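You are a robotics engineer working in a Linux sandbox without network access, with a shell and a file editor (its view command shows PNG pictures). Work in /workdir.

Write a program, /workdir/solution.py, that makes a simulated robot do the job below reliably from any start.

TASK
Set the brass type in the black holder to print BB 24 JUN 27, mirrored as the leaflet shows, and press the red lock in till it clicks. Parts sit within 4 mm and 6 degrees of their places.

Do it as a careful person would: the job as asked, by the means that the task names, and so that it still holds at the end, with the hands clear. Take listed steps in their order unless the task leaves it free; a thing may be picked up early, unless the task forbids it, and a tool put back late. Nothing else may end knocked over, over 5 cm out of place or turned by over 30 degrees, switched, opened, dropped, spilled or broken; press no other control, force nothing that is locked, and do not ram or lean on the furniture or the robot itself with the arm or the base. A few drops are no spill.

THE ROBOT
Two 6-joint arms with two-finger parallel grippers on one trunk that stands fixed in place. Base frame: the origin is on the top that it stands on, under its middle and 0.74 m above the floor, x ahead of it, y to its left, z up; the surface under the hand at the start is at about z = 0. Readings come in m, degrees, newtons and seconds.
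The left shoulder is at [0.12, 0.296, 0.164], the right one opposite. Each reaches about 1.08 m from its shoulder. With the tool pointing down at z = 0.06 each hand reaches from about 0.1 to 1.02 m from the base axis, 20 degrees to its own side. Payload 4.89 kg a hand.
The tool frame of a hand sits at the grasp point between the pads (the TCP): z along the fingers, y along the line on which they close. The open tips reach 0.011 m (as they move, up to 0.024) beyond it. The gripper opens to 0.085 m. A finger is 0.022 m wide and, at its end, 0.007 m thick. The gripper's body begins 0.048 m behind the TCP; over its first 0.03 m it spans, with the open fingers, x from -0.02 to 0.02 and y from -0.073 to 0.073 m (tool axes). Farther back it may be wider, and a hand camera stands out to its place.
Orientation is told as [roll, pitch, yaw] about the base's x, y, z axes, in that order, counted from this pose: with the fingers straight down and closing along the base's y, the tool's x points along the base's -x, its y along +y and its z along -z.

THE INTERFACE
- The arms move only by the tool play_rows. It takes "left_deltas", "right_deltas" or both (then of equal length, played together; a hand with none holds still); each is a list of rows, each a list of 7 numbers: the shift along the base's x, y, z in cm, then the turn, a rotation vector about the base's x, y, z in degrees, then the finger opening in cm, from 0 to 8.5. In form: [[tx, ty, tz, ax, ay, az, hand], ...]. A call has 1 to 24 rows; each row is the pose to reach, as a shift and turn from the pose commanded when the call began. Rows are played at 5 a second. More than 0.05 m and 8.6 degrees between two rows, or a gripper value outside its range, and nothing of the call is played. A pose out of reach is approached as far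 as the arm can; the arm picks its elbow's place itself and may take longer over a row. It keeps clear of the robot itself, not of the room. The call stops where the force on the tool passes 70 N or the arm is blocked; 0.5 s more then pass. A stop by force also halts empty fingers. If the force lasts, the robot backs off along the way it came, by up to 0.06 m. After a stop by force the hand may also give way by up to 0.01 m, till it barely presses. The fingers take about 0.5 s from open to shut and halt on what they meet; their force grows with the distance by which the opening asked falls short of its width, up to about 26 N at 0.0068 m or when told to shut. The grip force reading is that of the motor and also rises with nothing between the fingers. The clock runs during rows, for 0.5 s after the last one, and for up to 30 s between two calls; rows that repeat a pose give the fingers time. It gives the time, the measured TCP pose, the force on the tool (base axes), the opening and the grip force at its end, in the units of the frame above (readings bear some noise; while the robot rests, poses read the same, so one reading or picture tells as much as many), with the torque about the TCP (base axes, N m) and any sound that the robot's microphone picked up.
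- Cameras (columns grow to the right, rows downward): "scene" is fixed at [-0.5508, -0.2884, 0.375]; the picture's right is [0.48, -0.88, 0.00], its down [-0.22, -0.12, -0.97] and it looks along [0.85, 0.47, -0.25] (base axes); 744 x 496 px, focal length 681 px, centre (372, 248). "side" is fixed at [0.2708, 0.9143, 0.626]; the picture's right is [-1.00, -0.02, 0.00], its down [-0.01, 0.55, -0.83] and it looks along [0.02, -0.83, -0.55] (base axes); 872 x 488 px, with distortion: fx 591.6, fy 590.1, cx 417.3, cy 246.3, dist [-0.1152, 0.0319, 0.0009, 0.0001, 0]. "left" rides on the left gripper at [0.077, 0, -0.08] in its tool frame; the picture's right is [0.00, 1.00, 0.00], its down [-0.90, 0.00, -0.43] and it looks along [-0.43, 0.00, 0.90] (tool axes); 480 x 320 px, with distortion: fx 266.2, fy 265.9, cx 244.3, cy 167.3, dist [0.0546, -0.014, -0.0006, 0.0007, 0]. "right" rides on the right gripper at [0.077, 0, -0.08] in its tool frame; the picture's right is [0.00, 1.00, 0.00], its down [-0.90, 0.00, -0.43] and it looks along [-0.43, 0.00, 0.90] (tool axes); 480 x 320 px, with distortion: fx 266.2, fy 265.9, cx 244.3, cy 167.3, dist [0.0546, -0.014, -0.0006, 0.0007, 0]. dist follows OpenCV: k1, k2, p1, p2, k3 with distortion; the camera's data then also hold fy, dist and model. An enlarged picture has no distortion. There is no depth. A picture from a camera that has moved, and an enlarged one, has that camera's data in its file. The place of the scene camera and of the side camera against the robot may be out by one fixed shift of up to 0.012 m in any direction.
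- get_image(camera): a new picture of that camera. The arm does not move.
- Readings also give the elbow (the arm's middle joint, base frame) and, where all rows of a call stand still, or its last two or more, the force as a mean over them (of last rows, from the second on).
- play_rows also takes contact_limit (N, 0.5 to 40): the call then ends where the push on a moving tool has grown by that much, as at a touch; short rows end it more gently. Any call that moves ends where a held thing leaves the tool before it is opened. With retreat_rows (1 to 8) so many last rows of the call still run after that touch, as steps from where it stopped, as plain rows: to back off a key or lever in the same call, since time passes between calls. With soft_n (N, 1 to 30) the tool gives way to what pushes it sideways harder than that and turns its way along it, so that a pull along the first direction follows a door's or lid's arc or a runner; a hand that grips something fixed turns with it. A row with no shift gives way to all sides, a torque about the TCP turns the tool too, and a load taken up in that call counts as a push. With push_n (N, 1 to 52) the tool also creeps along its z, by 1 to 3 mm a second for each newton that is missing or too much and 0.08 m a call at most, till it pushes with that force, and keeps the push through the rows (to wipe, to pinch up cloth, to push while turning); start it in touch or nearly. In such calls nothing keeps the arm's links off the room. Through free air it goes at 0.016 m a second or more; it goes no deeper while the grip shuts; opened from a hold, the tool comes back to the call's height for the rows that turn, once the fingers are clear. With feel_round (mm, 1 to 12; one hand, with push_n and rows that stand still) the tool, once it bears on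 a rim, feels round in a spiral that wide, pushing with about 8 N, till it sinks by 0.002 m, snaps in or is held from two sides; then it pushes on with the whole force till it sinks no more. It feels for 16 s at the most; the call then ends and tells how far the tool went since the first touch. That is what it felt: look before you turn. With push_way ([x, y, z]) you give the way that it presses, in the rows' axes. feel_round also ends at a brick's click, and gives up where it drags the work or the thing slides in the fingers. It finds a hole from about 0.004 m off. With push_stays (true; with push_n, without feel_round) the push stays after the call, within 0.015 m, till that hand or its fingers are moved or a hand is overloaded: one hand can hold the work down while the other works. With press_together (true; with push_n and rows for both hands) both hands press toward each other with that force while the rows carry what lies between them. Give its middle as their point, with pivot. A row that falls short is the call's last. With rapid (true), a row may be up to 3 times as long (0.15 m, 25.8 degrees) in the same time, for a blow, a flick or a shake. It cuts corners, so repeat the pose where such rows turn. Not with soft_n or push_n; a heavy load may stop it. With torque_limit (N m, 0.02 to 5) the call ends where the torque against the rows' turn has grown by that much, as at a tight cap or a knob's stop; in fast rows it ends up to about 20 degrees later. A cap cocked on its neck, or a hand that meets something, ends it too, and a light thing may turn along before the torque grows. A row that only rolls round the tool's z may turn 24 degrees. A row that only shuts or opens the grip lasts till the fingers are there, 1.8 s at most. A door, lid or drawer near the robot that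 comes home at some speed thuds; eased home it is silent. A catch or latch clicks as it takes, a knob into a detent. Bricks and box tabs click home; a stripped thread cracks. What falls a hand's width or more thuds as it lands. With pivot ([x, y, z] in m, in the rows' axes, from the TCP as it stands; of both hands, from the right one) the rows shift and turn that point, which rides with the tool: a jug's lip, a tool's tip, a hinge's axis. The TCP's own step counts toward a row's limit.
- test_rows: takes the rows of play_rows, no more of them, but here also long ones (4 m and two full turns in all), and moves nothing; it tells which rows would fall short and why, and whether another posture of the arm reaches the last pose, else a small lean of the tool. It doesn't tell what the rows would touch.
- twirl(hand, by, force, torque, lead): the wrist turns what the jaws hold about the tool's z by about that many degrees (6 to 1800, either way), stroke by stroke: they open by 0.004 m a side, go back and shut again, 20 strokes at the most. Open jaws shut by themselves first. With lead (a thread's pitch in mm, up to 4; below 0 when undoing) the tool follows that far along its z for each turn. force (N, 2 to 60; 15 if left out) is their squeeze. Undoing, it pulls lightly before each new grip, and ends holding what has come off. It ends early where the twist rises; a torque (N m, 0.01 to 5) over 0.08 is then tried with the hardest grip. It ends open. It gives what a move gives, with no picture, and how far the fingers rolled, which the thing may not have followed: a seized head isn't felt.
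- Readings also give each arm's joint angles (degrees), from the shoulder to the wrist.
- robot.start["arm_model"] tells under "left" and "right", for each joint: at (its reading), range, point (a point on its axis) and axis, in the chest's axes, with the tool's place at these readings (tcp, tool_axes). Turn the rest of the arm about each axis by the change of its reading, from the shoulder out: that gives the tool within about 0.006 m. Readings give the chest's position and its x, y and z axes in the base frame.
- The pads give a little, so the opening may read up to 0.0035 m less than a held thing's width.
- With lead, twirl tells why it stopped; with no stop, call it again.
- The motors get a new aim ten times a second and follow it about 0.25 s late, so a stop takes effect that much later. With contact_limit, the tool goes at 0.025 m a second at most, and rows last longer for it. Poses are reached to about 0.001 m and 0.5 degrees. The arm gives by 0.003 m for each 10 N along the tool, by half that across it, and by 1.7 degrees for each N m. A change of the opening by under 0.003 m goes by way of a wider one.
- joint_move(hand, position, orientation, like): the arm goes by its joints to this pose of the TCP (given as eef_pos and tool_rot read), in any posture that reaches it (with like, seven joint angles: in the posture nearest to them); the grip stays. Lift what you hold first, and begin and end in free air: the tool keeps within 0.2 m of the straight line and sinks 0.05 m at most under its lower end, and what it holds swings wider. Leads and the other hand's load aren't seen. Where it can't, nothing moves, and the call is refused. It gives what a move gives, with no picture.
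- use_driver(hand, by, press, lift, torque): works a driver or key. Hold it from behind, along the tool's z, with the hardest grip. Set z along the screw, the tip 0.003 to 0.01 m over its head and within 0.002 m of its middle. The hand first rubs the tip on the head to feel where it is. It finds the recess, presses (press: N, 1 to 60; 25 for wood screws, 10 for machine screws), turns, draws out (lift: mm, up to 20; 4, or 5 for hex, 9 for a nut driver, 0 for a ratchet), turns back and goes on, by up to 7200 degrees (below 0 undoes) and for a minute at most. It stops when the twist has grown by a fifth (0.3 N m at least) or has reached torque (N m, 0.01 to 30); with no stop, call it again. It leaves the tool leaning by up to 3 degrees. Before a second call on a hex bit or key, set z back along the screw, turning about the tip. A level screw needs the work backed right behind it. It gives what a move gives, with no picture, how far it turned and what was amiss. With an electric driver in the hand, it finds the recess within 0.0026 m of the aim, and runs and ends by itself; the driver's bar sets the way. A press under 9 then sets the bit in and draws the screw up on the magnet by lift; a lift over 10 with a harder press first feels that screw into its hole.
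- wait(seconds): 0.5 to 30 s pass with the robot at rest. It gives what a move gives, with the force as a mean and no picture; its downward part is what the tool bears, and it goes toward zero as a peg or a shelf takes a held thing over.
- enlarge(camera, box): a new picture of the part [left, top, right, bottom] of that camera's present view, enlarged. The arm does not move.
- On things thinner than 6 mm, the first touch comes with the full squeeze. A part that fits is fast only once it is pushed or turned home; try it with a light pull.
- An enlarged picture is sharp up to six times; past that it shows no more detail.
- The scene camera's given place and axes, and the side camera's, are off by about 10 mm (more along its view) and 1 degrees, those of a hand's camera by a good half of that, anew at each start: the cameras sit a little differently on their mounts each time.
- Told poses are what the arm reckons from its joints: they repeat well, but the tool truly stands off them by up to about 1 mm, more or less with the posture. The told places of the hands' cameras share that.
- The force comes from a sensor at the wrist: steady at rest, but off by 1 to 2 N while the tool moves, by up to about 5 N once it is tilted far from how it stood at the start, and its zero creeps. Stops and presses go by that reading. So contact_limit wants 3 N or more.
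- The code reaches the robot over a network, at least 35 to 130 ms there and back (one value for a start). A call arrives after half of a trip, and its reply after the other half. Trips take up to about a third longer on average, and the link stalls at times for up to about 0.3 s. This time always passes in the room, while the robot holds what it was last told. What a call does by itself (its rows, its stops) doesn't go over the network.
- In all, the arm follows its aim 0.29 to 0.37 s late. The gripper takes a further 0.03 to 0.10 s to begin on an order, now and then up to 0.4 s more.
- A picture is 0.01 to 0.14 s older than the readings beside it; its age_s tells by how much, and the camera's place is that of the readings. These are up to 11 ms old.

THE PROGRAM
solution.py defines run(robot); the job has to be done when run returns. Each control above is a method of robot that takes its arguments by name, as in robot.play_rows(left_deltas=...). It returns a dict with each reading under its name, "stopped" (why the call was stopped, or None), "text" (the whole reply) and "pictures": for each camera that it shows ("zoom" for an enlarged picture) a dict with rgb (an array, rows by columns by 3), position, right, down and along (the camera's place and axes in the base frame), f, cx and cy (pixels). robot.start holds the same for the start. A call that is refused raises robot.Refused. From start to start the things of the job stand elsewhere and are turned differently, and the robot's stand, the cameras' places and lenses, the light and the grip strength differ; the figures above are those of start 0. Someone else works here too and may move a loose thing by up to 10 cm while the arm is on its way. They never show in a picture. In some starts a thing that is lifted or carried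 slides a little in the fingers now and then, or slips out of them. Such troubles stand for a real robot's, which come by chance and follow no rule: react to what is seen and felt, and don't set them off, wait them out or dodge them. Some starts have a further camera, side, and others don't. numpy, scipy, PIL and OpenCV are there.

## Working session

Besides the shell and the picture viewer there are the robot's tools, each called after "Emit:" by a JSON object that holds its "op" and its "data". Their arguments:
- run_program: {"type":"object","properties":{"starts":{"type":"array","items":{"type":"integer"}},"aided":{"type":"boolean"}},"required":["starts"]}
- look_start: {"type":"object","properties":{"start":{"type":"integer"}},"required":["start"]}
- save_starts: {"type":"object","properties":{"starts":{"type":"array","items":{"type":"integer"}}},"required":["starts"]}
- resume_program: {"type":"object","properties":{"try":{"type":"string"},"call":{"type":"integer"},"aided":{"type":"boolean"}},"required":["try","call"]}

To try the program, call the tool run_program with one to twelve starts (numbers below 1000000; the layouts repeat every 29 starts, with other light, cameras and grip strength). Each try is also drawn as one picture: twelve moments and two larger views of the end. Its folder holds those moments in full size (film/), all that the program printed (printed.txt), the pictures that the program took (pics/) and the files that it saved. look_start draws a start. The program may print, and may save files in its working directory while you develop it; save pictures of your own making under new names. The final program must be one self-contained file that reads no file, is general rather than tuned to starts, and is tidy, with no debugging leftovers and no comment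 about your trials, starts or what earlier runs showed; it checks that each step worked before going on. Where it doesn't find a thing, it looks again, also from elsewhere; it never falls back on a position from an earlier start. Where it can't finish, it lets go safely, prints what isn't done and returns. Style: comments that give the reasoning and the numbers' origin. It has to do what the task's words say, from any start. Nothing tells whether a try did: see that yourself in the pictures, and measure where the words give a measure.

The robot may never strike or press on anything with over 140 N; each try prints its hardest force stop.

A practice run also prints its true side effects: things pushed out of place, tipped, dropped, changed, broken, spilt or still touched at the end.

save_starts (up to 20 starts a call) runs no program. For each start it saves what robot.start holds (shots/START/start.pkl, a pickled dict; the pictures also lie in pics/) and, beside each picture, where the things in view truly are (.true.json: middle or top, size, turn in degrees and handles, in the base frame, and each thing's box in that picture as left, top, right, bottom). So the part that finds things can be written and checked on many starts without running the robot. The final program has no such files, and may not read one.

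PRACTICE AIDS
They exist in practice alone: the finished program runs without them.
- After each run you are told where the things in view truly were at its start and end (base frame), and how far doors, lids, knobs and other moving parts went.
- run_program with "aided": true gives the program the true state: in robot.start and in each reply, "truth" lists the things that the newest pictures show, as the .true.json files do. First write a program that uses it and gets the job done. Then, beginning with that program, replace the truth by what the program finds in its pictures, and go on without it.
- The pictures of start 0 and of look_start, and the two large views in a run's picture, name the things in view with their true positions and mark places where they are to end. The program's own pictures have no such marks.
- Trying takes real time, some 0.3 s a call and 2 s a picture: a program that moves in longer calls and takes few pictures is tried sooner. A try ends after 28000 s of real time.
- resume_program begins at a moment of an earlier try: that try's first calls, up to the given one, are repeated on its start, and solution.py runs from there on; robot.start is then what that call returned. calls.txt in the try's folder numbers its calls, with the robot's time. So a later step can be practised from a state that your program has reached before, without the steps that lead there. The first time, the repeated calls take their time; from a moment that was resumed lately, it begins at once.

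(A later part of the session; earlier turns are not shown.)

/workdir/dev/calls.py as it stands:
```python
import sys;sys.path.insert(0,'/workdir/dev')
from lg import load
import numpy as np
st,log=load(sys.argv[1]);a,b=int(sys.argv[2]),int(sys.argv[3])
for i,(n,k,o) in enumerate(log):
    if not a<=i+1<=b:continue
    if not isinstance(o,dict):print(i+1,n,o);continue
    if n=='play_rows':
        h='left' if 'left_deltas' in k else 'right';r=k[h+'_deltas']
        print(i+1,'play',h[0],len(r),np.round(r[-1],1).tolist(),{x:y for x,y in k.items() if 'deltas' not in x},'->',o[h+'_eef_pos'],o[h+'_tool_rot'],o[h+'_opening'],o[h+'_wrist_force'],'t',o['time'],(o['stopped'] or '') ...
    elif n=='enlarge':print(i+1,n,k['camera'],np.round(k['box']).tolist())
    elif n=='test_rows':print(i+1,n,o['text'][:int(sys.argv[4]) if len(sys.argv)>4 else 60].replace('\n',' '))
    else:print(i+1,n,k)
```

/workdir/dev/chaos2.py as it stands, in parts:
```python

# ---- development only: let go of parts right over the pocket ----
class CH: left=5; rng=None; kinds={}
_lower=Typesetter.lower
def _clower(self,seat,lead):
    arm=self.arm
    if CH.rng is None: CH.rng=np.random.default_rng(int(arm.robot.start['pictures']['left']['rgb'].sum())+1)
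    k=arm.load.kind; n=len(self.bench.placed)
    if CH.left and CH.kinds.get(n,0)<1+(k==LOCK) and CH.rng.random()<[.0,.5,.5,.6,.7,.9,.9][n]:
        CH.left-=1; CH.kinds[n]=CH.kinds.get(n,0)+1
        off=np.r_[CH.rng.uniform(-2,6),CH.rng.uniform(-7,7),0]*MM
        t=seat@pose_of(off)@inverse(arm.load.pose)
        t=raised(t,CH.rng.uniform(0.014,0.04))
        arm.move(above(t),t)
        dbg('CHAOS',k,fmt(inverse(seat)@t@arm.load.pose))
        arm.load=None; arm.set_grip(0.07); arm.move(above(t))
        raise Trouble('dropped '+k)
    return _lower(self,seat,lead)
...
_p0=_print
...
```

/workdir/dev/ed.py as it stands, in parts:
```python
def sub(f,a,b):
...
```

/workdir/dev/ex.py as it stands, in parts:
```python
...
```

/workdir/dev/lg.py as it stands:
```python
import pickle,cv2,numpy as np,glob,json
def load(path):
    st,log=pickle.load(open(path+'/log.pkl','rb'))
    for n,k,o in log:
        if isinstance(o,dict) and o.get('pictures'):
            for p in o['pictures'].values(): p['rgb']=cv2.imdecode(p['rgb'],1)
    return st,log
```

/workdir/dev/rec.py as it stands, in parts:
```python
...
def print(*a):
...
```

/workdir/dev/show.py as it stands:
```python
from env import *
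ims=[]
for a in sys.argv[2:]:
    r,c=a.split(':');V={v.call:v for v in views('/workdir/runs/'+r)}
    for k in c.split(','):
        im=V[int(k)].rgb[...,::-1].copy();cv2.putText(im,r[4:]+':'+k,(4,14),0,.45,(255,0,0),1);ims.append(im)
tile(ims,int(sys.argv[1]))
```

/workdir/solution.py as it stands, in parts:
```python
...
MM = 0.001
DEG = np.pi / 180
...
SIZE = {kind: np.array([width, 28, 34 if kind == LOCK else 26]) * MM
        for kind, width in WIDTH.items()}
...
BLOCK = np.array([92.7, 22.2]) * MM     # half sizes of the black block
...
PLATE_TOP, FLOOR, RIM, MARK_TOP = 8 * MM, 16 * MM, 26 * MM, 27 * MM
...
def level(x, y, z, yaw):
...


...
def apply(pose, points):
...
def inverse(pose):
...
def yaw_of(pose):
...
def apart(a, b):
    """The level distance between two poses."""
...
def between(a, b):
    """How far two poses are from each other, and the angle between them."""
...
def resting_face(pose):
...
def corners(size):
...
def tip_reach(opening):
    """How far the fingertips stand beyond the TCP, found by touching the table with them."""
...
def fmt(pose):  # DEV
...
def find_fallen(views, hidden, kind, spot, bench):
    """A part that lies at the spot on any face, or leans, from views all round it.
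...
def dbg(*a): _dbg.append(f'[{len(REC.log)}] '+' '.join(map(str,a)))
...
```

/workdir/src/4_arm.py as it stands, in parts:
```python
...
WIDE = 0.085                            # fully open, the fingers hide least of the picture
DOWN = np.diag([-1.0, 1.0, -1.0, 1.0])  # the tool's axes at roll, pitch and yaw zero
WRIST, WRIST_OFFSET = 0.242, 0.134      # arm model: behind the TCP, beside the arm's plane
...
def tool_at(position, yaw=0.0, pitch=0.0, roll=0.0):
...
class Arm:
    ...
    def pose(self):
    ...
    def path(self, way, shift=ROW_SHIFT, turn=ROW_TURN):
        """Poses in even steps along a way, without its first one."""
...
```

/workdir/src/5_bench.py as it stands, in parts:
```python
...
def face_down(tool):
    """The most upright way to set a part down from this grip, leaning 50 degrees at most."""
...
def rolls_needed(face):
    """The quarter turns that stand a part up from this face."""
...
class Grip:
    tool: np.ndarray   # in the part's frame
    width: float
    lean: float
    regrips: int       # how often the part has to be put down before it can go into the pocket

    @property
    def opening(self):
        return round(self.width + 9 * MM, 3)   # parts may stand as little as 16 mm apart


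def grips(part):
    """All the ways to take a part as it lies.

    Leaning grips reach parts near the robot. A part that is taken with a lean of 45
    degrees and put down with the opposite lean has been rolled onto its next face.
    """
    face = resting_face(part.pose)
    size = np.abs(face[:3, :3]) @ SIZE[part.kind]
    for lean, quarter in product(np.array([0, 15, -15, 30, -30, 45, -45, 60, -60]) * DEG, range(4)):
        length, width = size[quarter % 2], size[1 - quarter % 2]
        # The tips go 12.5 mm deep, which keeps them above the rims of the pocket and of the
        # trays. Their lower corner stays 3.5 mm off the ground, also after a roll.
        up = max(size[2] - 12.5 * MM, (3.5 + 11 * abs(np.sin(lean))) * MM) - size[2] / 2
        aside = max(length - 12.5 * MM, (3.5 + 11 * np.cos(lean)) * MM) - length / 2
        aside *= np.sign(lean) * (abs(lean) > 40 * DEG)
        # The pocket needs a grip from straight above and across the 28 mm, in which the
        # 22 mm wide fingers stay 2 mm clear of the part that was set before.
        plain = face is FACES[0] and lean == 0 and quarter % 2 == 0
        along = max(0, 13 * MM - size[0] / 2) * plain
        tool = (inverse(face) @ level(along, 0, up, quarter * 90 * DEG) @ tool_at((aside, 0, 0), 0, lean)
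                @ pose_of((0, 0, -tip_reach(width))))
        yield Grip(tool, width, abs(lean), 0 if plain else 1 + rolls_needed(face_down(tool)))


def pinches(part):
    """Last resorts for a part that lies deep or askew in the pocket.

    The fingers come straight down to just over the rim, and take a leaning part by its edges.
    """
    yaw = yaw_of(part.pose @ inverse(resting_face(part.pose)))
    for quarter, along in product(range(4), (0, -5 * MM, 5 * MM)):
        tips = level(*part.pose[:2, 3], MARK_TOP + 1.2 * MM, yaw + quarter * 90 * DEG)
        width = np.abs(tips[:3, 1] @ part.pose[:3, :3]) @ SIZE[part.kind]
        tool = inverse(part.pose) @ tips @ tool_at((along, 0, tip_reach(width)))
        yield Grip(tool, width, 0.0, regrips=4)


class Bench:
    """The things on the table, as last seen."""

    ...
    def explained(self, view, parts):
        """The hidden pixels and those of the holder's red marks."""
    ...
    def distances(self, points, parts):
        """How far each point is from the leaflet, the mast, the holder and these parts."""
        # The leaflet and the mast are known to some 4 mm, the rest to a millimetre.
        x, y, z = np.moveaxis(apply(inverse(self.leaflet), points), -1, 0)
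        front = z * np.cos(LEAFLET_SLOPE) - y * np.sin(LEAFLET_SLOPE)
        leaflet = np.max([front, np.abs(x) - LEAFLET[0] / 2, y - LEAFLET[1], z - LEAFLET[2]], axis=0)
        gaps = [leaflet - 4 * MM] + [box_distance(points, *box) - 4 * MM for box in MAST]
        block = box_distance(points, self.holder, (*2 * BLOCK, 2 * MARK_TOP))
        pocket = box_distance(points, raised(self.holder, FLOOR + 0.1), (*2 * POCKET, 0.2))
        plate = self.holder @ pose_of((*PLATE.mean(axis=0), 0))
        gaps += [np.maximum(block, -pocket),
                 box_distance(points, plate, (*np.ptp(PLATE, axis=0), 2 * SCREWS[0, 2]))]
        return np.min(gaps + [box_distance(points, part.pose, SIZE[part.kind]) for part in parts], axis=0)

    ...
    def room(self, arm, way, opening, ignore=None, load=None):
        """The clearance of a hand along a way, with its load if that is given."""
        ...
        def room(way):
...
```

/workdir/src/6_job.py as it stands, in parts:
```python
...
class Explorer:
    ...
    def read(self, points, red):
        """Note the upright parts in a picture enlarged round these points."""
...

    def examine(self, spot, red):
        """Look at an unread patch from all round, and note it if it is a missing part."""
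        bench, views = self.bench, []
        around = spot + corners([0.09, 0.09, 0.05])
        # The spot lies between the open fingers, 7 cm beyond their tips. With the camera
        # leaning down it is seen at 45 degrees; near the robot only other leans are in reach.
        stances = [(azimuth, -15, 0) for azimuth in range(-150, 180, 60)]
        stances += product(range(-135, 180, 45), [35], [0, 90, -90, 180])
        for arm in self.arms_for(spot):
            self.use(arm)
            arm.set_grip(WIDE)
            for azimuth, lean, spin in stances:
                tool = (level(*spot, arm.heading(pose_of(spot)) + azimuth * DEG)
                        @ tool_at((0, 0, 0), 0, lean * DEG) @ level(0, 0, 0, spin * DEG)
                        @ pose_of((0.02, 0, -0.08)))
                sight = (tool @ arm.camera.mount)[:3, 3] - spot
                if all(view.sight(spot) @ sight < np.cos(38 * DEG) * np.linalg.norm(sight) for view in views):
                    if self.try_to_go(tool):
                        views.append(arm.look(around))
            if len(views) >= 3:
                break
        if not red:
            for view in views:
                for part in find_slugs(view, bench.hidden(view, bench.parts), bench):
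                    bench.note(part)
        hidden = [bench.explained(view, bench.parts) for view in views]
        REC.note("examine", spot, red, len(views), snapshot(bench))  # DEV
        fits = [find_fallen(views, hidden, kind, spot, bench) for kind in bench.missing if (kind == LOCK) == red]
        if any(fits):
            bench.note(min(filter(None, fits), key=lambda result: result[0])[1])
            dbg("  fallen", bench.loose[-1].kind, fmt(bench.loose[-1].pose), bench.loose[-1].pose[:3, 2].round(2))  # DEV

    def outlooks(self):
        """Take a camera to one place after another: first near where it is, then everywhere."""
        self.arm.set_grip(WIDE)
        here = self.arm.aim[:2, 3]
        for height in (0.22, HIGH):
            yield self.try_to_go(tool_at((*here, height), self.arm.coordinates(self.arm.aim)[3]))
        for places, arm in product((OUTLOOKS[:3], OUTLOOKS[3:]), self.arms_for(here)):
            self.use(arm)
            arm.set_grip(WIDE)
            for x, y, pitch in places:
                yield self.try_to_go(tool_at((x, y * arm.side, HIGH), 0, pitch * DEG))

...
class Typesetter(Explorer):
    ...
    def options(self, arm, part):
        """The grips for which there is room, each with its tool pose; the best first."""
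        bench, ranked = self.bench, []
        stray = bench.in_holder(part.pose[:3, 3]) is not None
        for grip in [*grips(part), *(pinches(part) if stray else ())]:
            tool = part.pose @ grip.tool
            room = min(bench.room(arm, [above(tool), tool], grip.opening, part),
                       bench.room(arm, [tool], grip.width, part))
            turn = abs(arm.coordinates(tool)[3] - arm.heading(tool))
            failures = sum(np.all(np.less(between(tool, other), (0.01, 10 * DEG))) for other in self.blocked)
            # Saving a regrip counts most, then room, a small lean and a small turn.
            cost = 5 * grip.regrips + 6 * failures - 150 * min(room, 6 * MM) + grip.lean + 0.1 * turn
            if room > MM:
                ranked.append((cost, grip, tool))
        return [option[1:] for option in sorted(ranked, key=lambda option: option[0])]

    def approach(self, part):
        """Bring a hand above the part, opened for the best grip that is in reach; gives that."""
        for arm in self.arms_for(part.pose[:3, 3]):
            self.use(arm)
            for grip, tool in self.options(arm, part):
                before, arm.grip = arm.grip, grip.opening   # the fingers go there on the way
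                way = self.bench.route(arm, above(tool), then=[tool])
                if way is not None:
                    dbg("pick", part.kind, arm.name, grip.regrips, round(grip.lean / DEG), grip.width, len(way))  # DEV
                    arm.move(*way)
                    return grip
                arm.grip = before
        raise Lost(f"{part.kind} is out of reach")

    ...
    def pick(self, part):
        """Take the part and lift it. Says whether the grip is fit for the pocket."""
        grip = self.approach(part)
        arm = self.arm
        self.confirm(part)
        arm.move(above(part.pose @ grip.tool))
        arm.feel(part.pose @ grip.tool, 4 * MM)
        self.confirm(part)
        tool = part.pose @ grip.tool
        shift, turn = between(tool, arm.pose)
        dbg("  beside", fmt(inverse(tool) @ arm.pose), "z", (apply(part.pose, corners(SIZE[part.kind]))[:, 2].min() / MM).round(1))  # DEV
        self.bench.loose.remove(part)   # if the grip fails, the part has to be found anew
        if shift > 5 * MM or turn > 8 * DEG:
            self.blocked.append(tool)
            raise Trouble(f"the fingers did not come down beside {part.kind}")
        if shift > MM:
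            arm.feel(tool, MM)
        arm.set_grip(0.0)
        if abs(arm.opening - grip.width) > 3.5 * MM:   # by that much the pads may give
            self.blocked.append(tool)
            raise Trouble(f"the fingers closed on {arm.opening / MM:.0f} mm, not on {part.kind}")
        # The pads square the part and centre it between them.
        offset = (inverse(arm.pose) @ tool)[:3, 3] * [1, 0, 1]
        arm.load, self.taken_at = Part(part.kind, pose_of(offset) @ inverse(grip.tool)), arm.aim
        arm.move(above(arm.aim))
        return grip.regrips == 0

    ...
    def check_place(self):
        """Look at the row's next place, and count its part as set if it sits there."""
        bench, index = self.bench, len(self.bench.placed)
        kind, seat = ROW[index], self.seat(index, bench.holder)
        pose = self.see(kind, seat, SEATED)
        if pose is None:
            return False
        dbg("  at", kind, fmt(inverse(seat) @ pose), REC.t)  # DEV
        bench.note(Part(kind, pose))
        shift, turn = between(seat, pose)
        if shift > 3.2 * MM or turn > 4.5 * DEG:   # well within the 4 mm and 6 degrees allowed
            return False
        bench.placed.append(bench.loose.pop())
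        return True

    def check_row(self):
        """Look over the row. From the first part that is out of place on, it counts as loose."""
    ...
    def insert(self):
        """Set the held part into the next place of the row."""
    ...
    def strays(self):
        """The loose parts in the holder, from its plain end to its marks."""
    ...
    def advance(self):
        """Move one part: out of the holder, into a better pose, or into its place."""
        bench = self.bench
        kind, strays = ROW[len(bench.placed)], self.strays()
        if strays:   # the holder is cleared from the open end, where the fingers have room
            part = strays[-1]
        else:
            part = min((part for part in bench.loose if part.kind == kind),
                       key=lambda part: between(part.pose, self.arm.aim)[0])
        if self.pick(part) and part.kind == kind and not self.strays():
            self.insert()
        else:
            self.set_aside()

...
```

```bash
cd /workdir; python3 dev/calls.py runs/031_start49 556 646 130 | cut -c1-210 | grep -v 'play\|every row' | tail -60; sed -n '/CHAOS 2/,/CHAOS JUN/p' runs/031_start50/dev.txt | grep -v '  at\|evidence' | cut -c1-150 | head -75
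```

```text
578 enlarge right [136.0, 103.0, 388.0, 271.0]
581 enlarge right [148.0, 122.0, 358.0, 262.0]
582 test_rows right hand would fall short: row 7 (row 7: the arm would meet the robot's body; short by 0.009 m and 84.0 degrees; no clear postur
583 test_rows right hand would fall short: row 8, 9 (row 8: the arm would meet the robot's body; short by 0.0 m and 31.0 degrees; no clear postu
584 test_rows right hand would fall short: row 7, 8 (row 7: the arm would meet the robot's body; short by 0.006 m and 31.0 degrees; no clear pos
585 test_rows right hand would fall short: row 7, 8 (row 7: the arm would meet the robot's body; short by 0.007 m and 61.0 degrees; no clear pos
586 test_rows right hand would fall short: row 9, 10 (row 9: the arm would meet the robot's body; short by 0.016 m and 0.0 degrees; no clear pos
587 test_rows right hand would fall short: row 8, 9 (row 8: the arm would meet the robot's body; short by 0.016 m and 0.0 degrees; no clear post
588 test_rows right hand would fall short: row 7, 8 (row 7: the arm can't take that pose from this posture; short by 0.002 m and 5.0 degrees; no
589 test_rows right hand would fall short: row 9, 10 (row 9: the arm can't take that pose from this posture; short by 0.008 m and 0.0 degrees; n
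590 test_rows right hand would fall short: row 8, 9 (row 8: the arm can't take that pose from this posture; short by 0.008 m and 0.0 degrees; no
591 test_rows right hand would fall short: row 3, 4, 5 (row 3: the arm would meet the robot's body; short by 0.009 m and 11.0 degrees; no clear 
592 test_rows right hand would fall short: row 5, 6, 7 (row 5: the arm would meet the robot's body; short by 0.0 m and 12.0 degrees; no clear po
593 test_rows right hand would fall short: row 4, 5, 6 (row 4: the arm would meet the robot's body; short by 0.012 m and 14.0 degrees; no clear 
594 test_rows right hand would fall short: row 4, 5 (row 4: the arm would meet the robot's body; short by 0.028 m and 37.0 degrees; no clear pos
595 test_rows right hand would fall short: row 6, 7 (row 6: the arm would meet the robot's body; short by 0.071 m and 0.0 degrees; no clear post
596 test_rows right hand would fall short: row 5, 6 (row 5: the arm would meet the robot's body; short by 0.071 m and 0.0 degrees; no clear post
597 test_rows right hand would fall short: row 4, 5 (row 4: the arm can't take that pose from this posture; short by 0.008 m and 11.0 degrees; n
598 test_rows right hand would fall short: row 6, 7 (row 6: the arm can't take that pose from this posture; short by 0.045 m and 0.0 degrees; no
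599 test_rows right hand would fall short: row 5, 6 (row 5: the arm can't take that pose from this posture; short by 0.045 m and 0.0 degrees; no
603 enlarge right [107.0, 103.0, 397.0, 297.0]
606 enlarge right [301.0, 97.0, 414.0, 173.0]
607 enlarge right [279.0, 97.0, 392.0, 173.0]
608 enlarge right [239.0, 98.0, 353.0, 173.0]
609 enlarge right [192.0, 98.0, 305.0, 173.0]
610 enlarge right [166.0, 98.0, 279.0, 173.0]
611 enlarge right [132.0, 98.0, 245.0, 173.0]
612 test_rows right hand would fall short: row 2, 3 (row 2: the arm would meet the robot's body; short by 0.012 m and 5.0 degrees; another postu
613 test_rows right hand would fall short: row 4, 5 (row 4: the arm would meet the robot's body; short by 0.03 m and 0.0 degrees; another postur
614 test_rows right hand would fall short: row 3, 4 (row 3: the arm would meet the robot's body; short by 0.03 m and 0.0 degrees; another postur
615 test_rows right hand would fall short: row 4, 5 (row 4: the arm would meet the robot's body; short by 0.037 m and 0.0 degrees; another postu
616 test_rows right hand would fall short: row 6, 7 (row 6: the arm would meet the robot's body; short by 0.037 m and 0.0 degrees; another postu
617 test_rows right hand would fall short: row 5, 6 (row 5: the arm would meet the robot's body; short by 0.037 m and 0.0 degrees; another postu
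618 test_rows right hand would fall short: row 4, 5 (row 4: the arm would meet the robot's body; short by 0.037 m and 0.0 degrees; another postu
619 test_rows right hand would fall short: row 6, 7 (row 6: the arm would meet the robot's body; short by 0.037 m and 0.0 degrees; another postu
620 test_rows right hand would fall short: row 5, 6 (row 5: the arm would meet the robot's body; short by 0.037 m and 0.0 degrees; another postu
621 test_rows right hand would fall short: row 2, 3 (row 2: the arm would meet the robot's body; short by 0.029 m and 15.0 degrees; another post
622 test_rows right hand would fall short: row 4, 5 (row 4: the arm would meet the robot's body; short by 0.084 m and 0.0 degrees; another postu
623 test_rows right hand would fall short: row 3, 4 (row 3: the arm would meet the robot's body; short by 0.084 m and 0.0 degrees; another postu
624 test_rows right hand would fall short: row 4, 5 (row 4: the arm would meet the robot's body; short by 0.104 m and 1.0 degrees; another postu
625 test_rows right hand would fall short: row 5, 6, 7 (row 5: the arm would meet the robot's body; short by 0.008 m and 0.0 degrees; another po
626 test_rows right hand would fall short: row 4, 5, 6 (row 4: the arm would meet the robot's body; short by 0.008 m and 0.0 degrees; another po
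627 test_rows right hand would fall short: row 4, 5 (row 4: the arm would meet the robot's body; short by 0.11 m and 0.0 degrees; another postur
628 test_rows right hand would fall short: row 6, 7 (row 6: the arm would meet the robot's body; short by 0.11 m and 0.0 degrees; another postur
629 test_rows right hand would fall short: row 5, 6 (row 5: the arm would meet the robot's body; short by 0.11 m and 0.0 degrees; another postur
630 test_rows right hand would fall short: row 5, 6 (row 5: the arm would meet the robot's body; short by 0.011 m and 26.0 degrees; another post
631 test_rows right hand would fall short: row 7, 8 (row 7: the arm would meet the robot's body; short by 0.084 m and 0.0 degrees; another postu
632 test_rows right hand would fall short: row 6, 7 (row 6: the arm would meet the robot's body; short by 0.084 m and 0.0 degrees; another postu
633 test_rows right hand would fall short: row 7, 8 (row 7: the arm would meet the robot's body; short by 0.105 m and 2.0 degrees; another postu
634 test_rows right hand would fall short: row 8, 9, 10 (row 8: the arm would meet the robot's body; short by 0.008 m and 0.0 degrees; another p
635 test_rows right hand would fall short: row 7, 8, 9 (row 7: the arm would meet the robot's body; short by 0.008 m and 0.0 degrees; another po
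636 test_rows right hand would fall short: row 7, 8 (row 7: the arm would meet the robot's body; short by 0.11 m and 0.0 degrees; another postur
637 test_rows right hand would fall short: row 9, 10 (row 9: the arm would meet the robot's body; short by 0.11 m and 0.0 degrees; another postu
638 test_rows right hand would fall short: row 8, 9 (row 8: the arm would meet the robot's body; short by 0.11 m and 0.0 degrees; another postur
641 test_rows left hand would fall short: row 4, 5 (row 4: the arm would meet the other arm; short by 0.06 m and 12.0 degrees; no clear posture 
642 test_rows left hand would fall short: row 4, 5, 6 (row 4: the arm would meet the other arm; short by 0.144 m and 29.0 degrees; no clear post
643 test_rows left hand would fall short: row 4, 5, 6 (row 4: the arm would meet the other arm; short by 0.134 m and 27.0 degrees; no clear post
644 test_rows left hand would fall short: row 4, 5 (row 4: the arm would meet the other arm; short by 0.125 m and 25.0 degrees; no clear posture
645 test_rows left hand would fall short: row 4, 5, 6 (row 4: the arm would meet the other arm; short by 0.182 m and 37.0 degrees; no clear post
646 test_rows left hand would fall short: row 4, 5, 6 (row 4: the arm would meet the other arm; short by 0.188 m and 39.0 degrees; no clear post
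[119] CHAOS 2 ([0.62, 6.11, 24.63], [0.0, 0.0, -0.0])
[121] Trying again: dropped 2.
[122] search ['2']
[127]   unread [(False, [328.0, -56.0])]
[149]   fallen 2 7 [0.48, 0.48, 0.85, 0.85, 1.01]
[149]   fallen 2 ([327.43, -48.49, 34.47], [27.46, -27.1, -87.93]) [-0.57  0.    0.82]
[152]   refind 7 0.95 0.79 ([-0.21, -0.1, -0.03], [-0.08, 0.14, 0.68])
[153]   refind 2 0.8 0.4 ([3.95, -3.27, 0.14], [0.06, 0.09, 10.26])
[154] pick 2 right 4 0 0.037826019162620884 3
[156]   refind 2 0.89 0.82 ([0.68, 1.12, 2.21], [-0.18, -0.09, -1.4])
[159]   refind 2 0.69 0.75 ([-0.29, -0.88, -0.85], [-0.34, 0.48, -0.44])
[159]   beside ([-0.02, -0.42, -1.52], [0.54, 0.57, -0.02]) z 16.9
[161] Trying again: the fingers closed on 33 mm, not on 2.
[164] search ['2']
[169]   unread [(False, [322.0, -43.0])]
[195]   refind 7 0.95 0.79 ([0.0, 0.33, 0.49], [-0.05, 0.25, 0.38])
[196]   refind 2 0.87 0.39 ([0.34, -5.81, 0.13], [0.05, 0.09, 5.05])
[197] pick 2 right 4 0 0.028007140745847977 3
[199]   refind 2 0.64 0.34 ([-5.06, -0.86, 0.49], [0.01, 0.06, 14.48])
[199] Trying again: 2 is no longer where it was seen.
[200] search ['2']
[205]   unread [(False, [317.0, -43.0])]
[231]   refind 7 0.94 0.82 ([-0.11, 0.25, 0.33], [-0.02, 0.22, 0.32])
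[232]   refind 2 0.88 0.37 ([0.34, -6.07, 0.1], [0.04, 0.09, 4.51])
[233] pick 2 right 4 0 0.028010641330801552 3
[235]   refind 2 0.61 0.3 ([-4.44, 0.12, 0.89], [0.0, 0.07, 10.32])
[238]   refind 2 score 0.55 2
[238]   beside ([-0.56, -0.81, -3.2], [0.2, 0.1, 0.07]) z 13.9
[240] Trying again: the fingers closed on 32 mm, not on 2.
[243] search ['2']
[248]   unread [(False, [321.0, -45.0])]
[274]   refind 7 0.94 0.77 ([-0.1, 0.3, 0.83], [-0.03, 0.24, 0.28])
[275]   refind 2 0.84 0.4 ([0.97, -6.48, 0.16], [0.07, 0.12, 8.25])
[276] pick 2 right 4 0 0.0280071361089408 3
[278]   refind 2 0.71 0.45 ([-0.15, -0.1, 4.84], [0.05, -0.1, -12.86])
[281]   refind 2 score 0.6 4
[281]   beside ([0.76, 0.73, -2.8], [-0.3, -0.0, 0.14]) z 14.0
[283] Trying again: the fingers closed on 32 mm, not on 2.
[286] search ['2']
[291]   unread [(False, [327.0, -55.0])]
[316]   refind 7 0.95 0.84 ([-0.02, 0.5, 0.08], [-0.07, 0.27, 0.28])
[317]   refind 2 0.85 0.35 ([0.98, -4.74, 0.15], [0.02, 0.14, 3.97])
[318] pick 2 right 0 0 0.028 3
[320]   refind 2 0.8 0.52 ([-0.48, -0.38, 6.06], [0.09, -0.08, -10.56])
[323]   refind 2 0.81 0.49 ([2.56, 0.51, -3.56], [0.18, -0.12, -5.31])
[323] Trying again: 2 is no longer where it was seen.
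[324] search ['2']
[329]   unread [(False, [320.0, -54.0])]
[354]   refind 7 0.95 0.82 ([-0.17, 0.57, 0.02], [-0.04, 0.24, 0.29])
[355]   refind 2 0.86 0.37 ([0.66, -4.63, 0.16], [0.05, 0.18, 4.67])
[356] pick 2 right 0 0 0.028 3
[358]   refind 2 0.79 0.5 ([-0.17, -0.24, 5.63], [0.05, -0.1, -11.01])
[361]   refind 2 0.8 0.48 ([1.01, 0.06, -1.62], [0.07, 0.01, -5.5])
[361]   beside ([0.01, 0.33, -0.2], [0.01, 0.19, 0.03]) z 22.6
[367]   refind 2 score 0.62 4
[367] Trying again: 2 is not seen in the fingers as it was taken.
[369] aside ([400.0, -60.0, 13.0], [-0.0, -0.0, -90.0]) 3
[372]   stands ([-0.27, 0.1, -4.93], [-0.1, -0.0, 0.1]) [0.6 0.4 1. ]
[375] pick 2 right 0 0 0.028 3
[378]   refind 2 0.92 0.98 ([1.85, 1.96, 0.94], [0.07, -0.29, 2.08])
[381]   refind 2 0.88 0.9 ([-0.46, -0.28, -0.65], [0.06, -0.13, 0.06])
[381]   beside ([0.42, -0.89, -1.27], [-0.22, -0.12, 0.04]) z 0.2
[387]   refind 2 0.88 0.84 ([-1.49, -0.51, -1.07], [-0.2, -0.66, 0.02])
[388]   holder 0.87 ([-1.08, -0.25, -0.33], [-0.02, -0.01, 0.02]) held ([-6.75, 0.51, 25.45], [1.04, 0.32, 179.98])
[391]   down ([1.86, 0.27, -0.35], [-0.19, -0.15, 0.19]) [0.2 0.4 0.5] True
[392]   slid ([0.26, 0.38, -0.45], [-0.19, -0.15, 0.19]) [-0.4 -1.3 -0.2] False
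[395]   refind 2 0.9 0.76 ([0.14, -0.01, 0.51], [-0.11, -0.1, 0.3])
[396] pick JUN right 0 0 0.028 3
[398]   refind JUN 0.92 0.93 ([-0.15, 0.51, 3.01], [0.02, 0.21, -0.11])
[401]   refind JUN 0.86 0.89 ([-0.02, -0.04, 0.07], [-0.03, 0.2, -0.06])
[401]   beside ([0.09, 0.08, -0.0], [0.13, 0.41, 0.02]) z -0.2
[407]   refind JUN 0.84 0.88 ([-1.31, -0.5, 0.23], [0.37, 0.53, -0.02])
[408]   holder 0.91 ([0.0, -0.4, -0.27], [-0.01, 0.0, 0.05]) held ([-1.41, 0.5, 24.17], [0.83, 0.58, -179.98])
[409] CHAOS JUN ([1.45, 6.37, 18.52], [0.0, -0.0, -0.0])
[680] CHAOS 2 ([4.76, 1.35, 22.44], [-0.0, 0.0, -0.0])
```

```bash
cd /workdir; sed -n '/CHAOS JUN/,/CHAOS 2/p' runs/031_start48/dev.txt | grep -v '  at\|evidence\|refind [0-9]' | cut -c1-150 | head -60; cd dev; python3 show.py 4 031_start48:358,362,380,383 031_start50:235,238 031_start49:581,603
```

```text
[284] CHAOS JUN ([0.55, 3.77, 22.26], [0.0, 0.0, -0.0])
[286] Trying again: dropped JUN.
[287] search ['JUN']
[292]   unread [(False, [323.0, 25.0])]
[321]   refind JUN 0.8 0.49 ([0.37, -2.59, 0.52], [0.14, 0.55, 1.69])
[322] pick JUN left 0 0 0.028 3
[324]   refind JUN score 0.42 4
[324] Trying again: JUN is no longer where it was seen.
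[325] search ['JUN']
[330]   unread [(False, [328.0, 10.0])]
[358]   refind JUN 0.8 0.48 ([0.61, -2.64, 0.53], [0.15, 0.42, 1.87])
[359] pick JUN left 0 0 0.028 3
[361]   refind JUN score 0.41 3
[364]   refind JUN score 0.49 3
[364]   beside ([-0.12, -0.41, -0.32], [0.04, -0.19, -0.07]) z 17.1
[365] Trying again: the fingers closed on 32 mm, not on JUN.
[367] search ['JUN']
[372]   found JUN ([317.1, 24.18, 29.74], [-0.02, -0.13, -97.57])
[372]   unread [(False, [339.0, 16.0])]
[377]   refind JUN 0.84 0.6 ([0.98, -6.17, 0.49], [0.15, 0.91, 0.96])
[378] pick JUN left 0 0 0.028 3
[380]   refind JUN 0.61 0.31 ([-1.14, 0.06, 1.68], [0.17, -0.09, 10.66])
[383]   refind JUN score 0.55 4
[383]   beside ([0.33, -0.51, -5.31], [-0.06, -0.19, -0.12]) z 16.1
[383] Trying again: the fingers did not come down beside JUN.
[384] search ['JUN']
[389]   found JUN ([317.27, 24.97, 30.39], [-0.18, -0.25, -82.12])
[389]   unread []
[394]   refind JUN 0.84 0.61 ([0.92, -6.22, 0.38], [0.09, 0.98, 1.04])
[395] pick JUN left 0 0 0.028 3
[397]   refind JUN score 0.57 JUN
[400]   refind JUN score 0.48 3
[400]   beside ([-0.36, 0.53, -5.43], [-0.1, -0.08, -0.04]) z 16.0
[400] Trying again: the fingers did not come down beside JUN.
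[401] search ['JUN']
[406]   found JUN ([317.27, 24.09, 29.92], [-0.0, -0.17, -97.37])
[406]   unread [(False, [339.0, 19.0])]
[411]   refind JUN 0.83 0.59 ([0.65, -6.05, 0.19], [0.11, 0.98, 1.12])
[412] pick JUN left 0 0 0.028 3
[414]   refind JUN 0.61 0.32 ([-0.76, 0.05, 1.99], [0.15, -0.03, 9.95])
[417]   refind JUN score 0.54 4
[417]   beside ([0.13, -0.67, -5.31], [-0.11, 0.28, 0.35]) z 15.8
[417] Trying again: the fingers did not come down beside JUN.
[418] search ['JUN']
[423]   found JUN ([317.35, 25.07, 30.47], [-0.18, -0.28, -82.19])
[423]   unread []
[428]   refind JUN 0.84 0.6 ([0.93, -6.3, 0.43], [0.15, 0.85, 0.96])
[429] pick JUN left 0 0 0.028 3
[431]   refind JUN score 0.57 JUN
[434]   refind JUN score 0.5 3
[434]   beside ([0.09, 0.85, -5.57], [0.05, -0.25, 0.08]) z 16.1
[434] Trying again: the fingers did not come down beside JUN.
[435] search ['JUN']
[440]   found JUN ([316.86, 24.39, 30.63], [0.02, -0.17, -96.29])
[440]   unread [(False, [339.0, 16.0])]
[445]   refind JUN 0.83 0.6 ([0.59, -5.96, 0.15], [0.12, 0.98, 1.34])
[446] pick JUN left 0 0 0.028 3
[448]   refind JUN 0.61 0.33 ([-0.88, -0.35, 1.47], [0.15, -0.04, 10.6])
[451]   refind JUN score 0.55 4
[451]   beside ([0.21, -0.79, -4.46], [0.07, 0.18, 0.26]) z 15.7Traceback (most recent call last):
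  File "/workdir/dev/show.py", line 6, in <module>
    im=V[int(k)].rgb[...,::-1].copy();cv2.putText(im,r[4:]+':'+k,(4,14),0,.45,(255,0,0),1);ims.append(im)
       ~^^^^^^^^
KeyError: 362
```

```bash
cd /workdir/dev; cat exall.py; cat > st_at.py <<'E'
import re,glob,ast,numpy as np,sys
R=[]
for f in sorted(glob.glob('/workdir/runs/%s_*/dev.txt'%sys.argv[1])):
    L=open(f).read().split('\n')
    for a,b in zip(L,L[1:]):
        m=re.match(r'\[(\d+)\]   at (\w+) (\(.*\))',b)
        if m:
            w=a.split();t=ast.literal_eval(m[3]);R.append((f.split('/')[3],int(m[1]),m[2],float(w[3]),float(w[4]),*t[0],*t[1]))
print(len(R))
for lock in (0,1):
  S=[r for r in R if (r[2]=='lock')==lock]
  A=np.array([r[3:] for r in S]);print(np.percentile(A,[0,1,5,50,95,99,100],axis=0).round(2))
for r in R:
    if r[4]<0.66 or abs(r[6])>1.5 or abs(r[5])>2.2 or abs(r[10])>2.5: print(r)
E
python3 st_at.py '0[23][0-9]' | cut -c1-130 | tail -70
```

```text
# replay all examinations; saves results for comparison
import env
from env import *
from ex import exam
import inspect,os
out={};old=pickle.load(open('/tmp/ex_old.pkl','rb')) if os.path.exists('/tmp/ex_old.pkl') else {}
for path in sorted(glob.glob('/workdir/runs/'+sys.argv[1]+'_start*')):
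    r=path.split('/')[-1];N=[n for n in pickle.load(open(path+'/notes.pkl','rb')) if n[1]=='examine']
    if r in('026_start15','026_start17'):N=N[:3]
    if not N:continue
    V,H=cviews(r)
    for n in N:
        k=n[0];spot,red,cnt,sn=n[2:];b=unsnap(sn);vs=[V[c] for c in sorted(V) if c<=k][-cnt:]
        hid=[b.explained(v,b.parts) for v in vs]
        for kind in b.missing:
            if (kind==LOCK)!=red:continue
            L=[];env.dbg=lambda *a:L.append(a[-1] if 'fallen' in a[0] else a[-1]);t=time.time()
            f=find_fallen(vs,hid,kind,spot,*[b]*('bench' in inspect.signature(find_fallen).parameters))
            out[r,k,kind]=f and (f[0],f[1].pose)
            o=old.get((r,k,kind))
            d=o and f and between(o[1],f[1].pose)
            if old and not(d and d[0]<1.5*MM and d[1]<4*DEG and f[0]<0.6*MM):print(r,k,kind,cnt,L,'old',o and round(o[0]/MM,2),d and (round(d[0]/MM,1),round(d[1]/DEG)),f and f[1].pose[2].round(2).tolist(),round(time.time()-t,1))
print(len(out),np.percentile([v[0]/MM for v in out.values() if v],[50,90,100]).round(2))
pickle.dump(out,open('/tmp/ex_new.pkl','wb'))
1914
[[ 0.78  0.53 -0.69 -6.3  -0.7  -0.35 -0.71 -1.81]
 [ 0.83  0.67 -0.35 -0.81 -0.48 -0.2  -0.48 -0.75]
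 [ 0.86  0.74 -0.13 -0.61 -0.27 -0.12 -0.29 -0.46]
 [ 0.94  0.87  0.46 -0.04  0.26  0.06  0.04  0.05]
 [ 0.96  0.98  1.28  0.5   0.78  0.35  0.33  0.74]
 [ 0.97  0.99  1.89  0.68  0.93  0.43  0.52  1.19]
 [ 0.97  1.    2.77  1.    1.2   0.48  0.98  1.41]]
[[ 0.73  0.85 -0.19 -0.41 -0.2  -0.27 -0.34 -1.64]
 [ 0.73  0.85 -0.16 -0.37 -0.18 -0.26 -0.34 -1.58]
 [ 0.73  0.87 -0.1  -0.29 -0.15 -0.24 -0.31 -1.32]
 [ 0.77  0.94  0.19  0.03  0.   -0.12 -0.17 -0.84]
 [ 0.81  0.96  0.55  0.35  0.31  0.   -0.04 -0.45]
 [ 0.82  0.97  0.78  0.43  0.37  0.03 -0.03 -0.38]
 [ 0.82  0.97  0.85  0.49  0.4   0.04 -0.03 -0.34]]
('025_start9', 100, '7', 0.81, 0.8, 2.68, 0.26, 0.67, -0.35, -0.04, 0.27)
('025_start9', 122, '2', 0.81, 0.83, 2.54, 0.01, 0.39, -0.21, -0.04, 0.03)
('027_start26', 269, '2', 0.96, 0.74, 2.49, 0.41, 0.53, 0.06, -0.26, -0.92)
('027_start27', 127, '2', 0.88, 0.62, 0.33, -0.4, 0.47, -0.1, -0.22, 0.22)
('029_start40', 341, '2', 0.95, 0.84, 2.22, 0.03, 0.12, 0.09, -0.14, -0.59)
('031_start46', 651, '4', 0.94, 0.77, 2.77, 0.13, 0.24, 0.09, -0.1, -0.69)
('031_start46', 677, '4', 0.95, 0.77, 2.59, 0.03, 0.28, 0.08, -0.11, -0.74)
('031_start47', 265, '4', 0.96, 0.77, 2.5, -0.1, -0.08, 0.14, -0.12, 0.06)
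('031_start47', 316, '4', 0.96, 0.77, 2.59, 0.0, -0.11, 0.13, -0.1, -0.0)
('031_start47', 343, '4', 0.95, 0.77, 2.66, 0.04, -0.11, 0.16, -0.11, 0.19)
('031_start48', 377, 'JUN', 0.84, 0.6, 0.98, -6.17, 0.49, 0.15, 0.91, 0.96)
('031_start48', 394, 'JUN', 0.84, 0.61, 0.92, -6.22, 0.38, 0.09, 0.98, 1.04)
('031_start48', 411, 'JUN', 0.83, 0.59, 0.65, -6.05, 0.19, 0.11, 0.98, 1.12)
('031_start48', 428, 'JUN', 0.84, 0.6, 0.93, -6.3, 0.43, 0.15, 0.85, 0.96)
('031_start48', 445, 'JUN', 0.83, 0.6, 0.59, -5.96, 0.15, 0.12, 0.98, 1.34)
('031_start48', 551, '7', 0.95, 0.64, -0.11, 0.14, -0.02, 0.04, 0.27, 0.41)
('031_start50', 502, 'JUN', 0.85, 0.53, 1.96, -4.98, 0.03, 0.08, 0.94, 0.75)
('031_start50', 837, '2', 0.89, 0.63, 0.11, 0.08, 0.39, -0.08, -0.24, 0.11)
('031_start51', 383, '4', 0.95, 0.77, 2.23, -0.38, 0.57, -0.02, -0.06, -0.31)
```

```bash
cd /workdir; python3 - <<'E'
import sys; sys.path.insert(0,'dev')
from ed import sub
sub('src/5_bench.py','''    tool: np.ndarray   # in the part's frame
    width: float
    lean: float
    regrips: int       # how often the part has to be put down before it can go into the pocket
''','''    tool: np.ndarray   # in the part's frame
    width: float
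    narrowest: float   # fingers that close further than this have not got the part
    regrips: int       # how often the part has to be put down before it can go into the pocket
    awkwardness: float
''')
sub('src/5_bench.py','''        yield Grip(tool, width, abs(lean), 0 if plain else 1 + rolls_needed(face_down(tool)))
''','''        regrips = 0 if plain else 1 + rolls_needed(face_down(tool))
        yield Grip(tool, width, width - PAD_GIVE, regrips, abs(lean))
''')
sub('src/5_bench.py','''    """Last resorts for a part that lies deep or askew in the pocket.

    The fingers come straight down to just over the rim, and take a leaning part by its edges.
    """
    yaw = yaw_of(part.pose @ inverse(resting_face(part.pose)))
    for quarter, along in product(range(4), (0, -5 * MM, 5 * MM)):
        tips = level(*part.pose[:2, 3], MARK_TOP + 1.2 * MM, yaw + quarter * 90 * DEG)
        width = np.abs(tips[:3, 1] @ part.pose[:3, :3]) @ SIZE[part.kind]
        tool = inverse(part.pose) @ tips @ tool_at((along, 0, tip_reach(width)))
        yield Grip(tool, width, 0.0, regrips=4)
''','''    """Last resorts for a part that lies deep or askew in the pocket.

    The fingers come straight down, at most to the rim, and take it by whatever edges
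    they meet. It may turn as they close. Deep grips that are square to it hold best.
    """
    yaw = yaw_of(part.pose @ inverse(resting_face(part.pose)))
    top = apply(part.pose, corners(SIZE[part.kind]))[:, 2].max()
    for z, turn, along in product(np.arange(RIM + 1.2 * MM, top - 3 * MM, 4 * MM),
                                  np.arange(0, 360, 30) * DEG, (0, -5 * MM, 5 * MM)):
        tips = level(*part.pose[:2, 3], z, yaw + turn)
        width = np.abs(tips[:3, 1] @ part.pose[:3, :3]) @ SIZE[part.kind]
        tool = inverse(part.pose) @ tips @ tool_at((along, 0, tip_reach(0)))
        yield Grip(tool, width, 12 * MM, 4, (z - RIM) / (4 * MM) + 2 * abs(np.sin(2 * turn)))
''')
sub('src/5_bench.py','(*2 * BLOCK, 2 * MARK_TOP))','(*2 * BLOCK, 2 * RIM))')
sub('src/4_arm.py','''DOWN = np.diag''','''PAD_GIVE = 3.5 * MM                     # the opening may read this much under a part's width
DOWN = np.diag''')
sub('src/6_job.py','bench.room(arm, [tool], grip.width, part))','bench.room(arm, [tool], grip.narrowest, part))')
sub('src/6_job.py','''            cost = 5 * grip.regrips + 6 * failures - 150 * min(room, 6 * MM) + grip.lean + 0.1 * turn
''','''            cost = (5 * grip.regrips + 6 * failures - 150 * min(room, 6 * MM)
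                    + grip.awkwardness + 0.1 * turn)
''')
sub('src/6_job.py','round(grip.lean / DEG), grip.width,','round(grip.awkwardness, 2), round(grip.width, 4),')
sub('src/6_job.py','''        if abs(arm.opening - grip.width) > 3.5 * MM:   # by that much the pads may give
''','''        if not grip.narrowest < arm.opening < grip.width + PAD_GIVE:
''')
sub('src/6_job.py','''    def examine(self, spot, red):
        """Look at an unread patch from all round, and note it if it is a missing part."""
        bench, views = self.bench, []
        around = spot + corners([0.09, 0.09, 0.05])
''','''    def look_round(self, spot):
        """Pictures of a spot from directions at least 38 degrees apart."""
        around, views = spot + corners([0.09, 0.09, 0.05]), []
''')
sub('src/6_job.py','''            if len(views) >= 3:
                break
        if not red:
''','''            if len(views) >= 3:
                break
        return views

    def examine(self, spot, red):
        """Look at an unread patch from all round, and note it if it is a missing part."""
        bench, views = self.bench, self.look_round(spot)
        if not red:
''')
sub('src/6_job.py','''    def outlooks(self):
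''','''    def check_lean(self, part):
        """In one view, a part that leans on the pocket's rim may pass for upright."""
        bench, spot = self.bench, part.pose[:3, 3]
        views = self.look_round(spot)
        others = [other for other in bench.parts if other is not part]
        found = find_fallen(views, [bench.explained(view, others) for view in views],
                            part.kind, spot, bench)
        if found:
            part.pose = found[1].pose
        dbg("  lean", part.kind, fmt(part.pose), part.pose[:3, 2].round(2))  # DEV

    def outlooks(self):
''')
sub('src/6_job.py','''            part = strays[-1]
''','''            part = strays[-1]
            if part.pose[2, 2] > np.cos(3 * DEG):
                self.check_lean(part)
''')
sub('src/6_job.py','''        shift, turn = between(seat, pose)
        if shift > 3.2 * MM or turn > 4.5 * DEG:   # well within the 4 mm and 6 degrees allowed
            return False
''','''        shift, turn = between(seat, pose)
        # Well within the 4 mm and 6 degrees allowed. Across, the pocket leaves 0.75 mm of
        # play, so a part that seems to stand further aside leans on the rim.
        across = abs((inverse(seat) @ pose)[1, 3])
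        if shift > 3.2 * MM or turn > 4.5 * DEG or across > 1.6 * MM:
            return False
''')
E
./mk.sh dev; cat dev/chaos2.py >> solution.py; grep -n 'is_upright' src/*
```

```text
src/1_head.py:166:def is_upright(pose):
```

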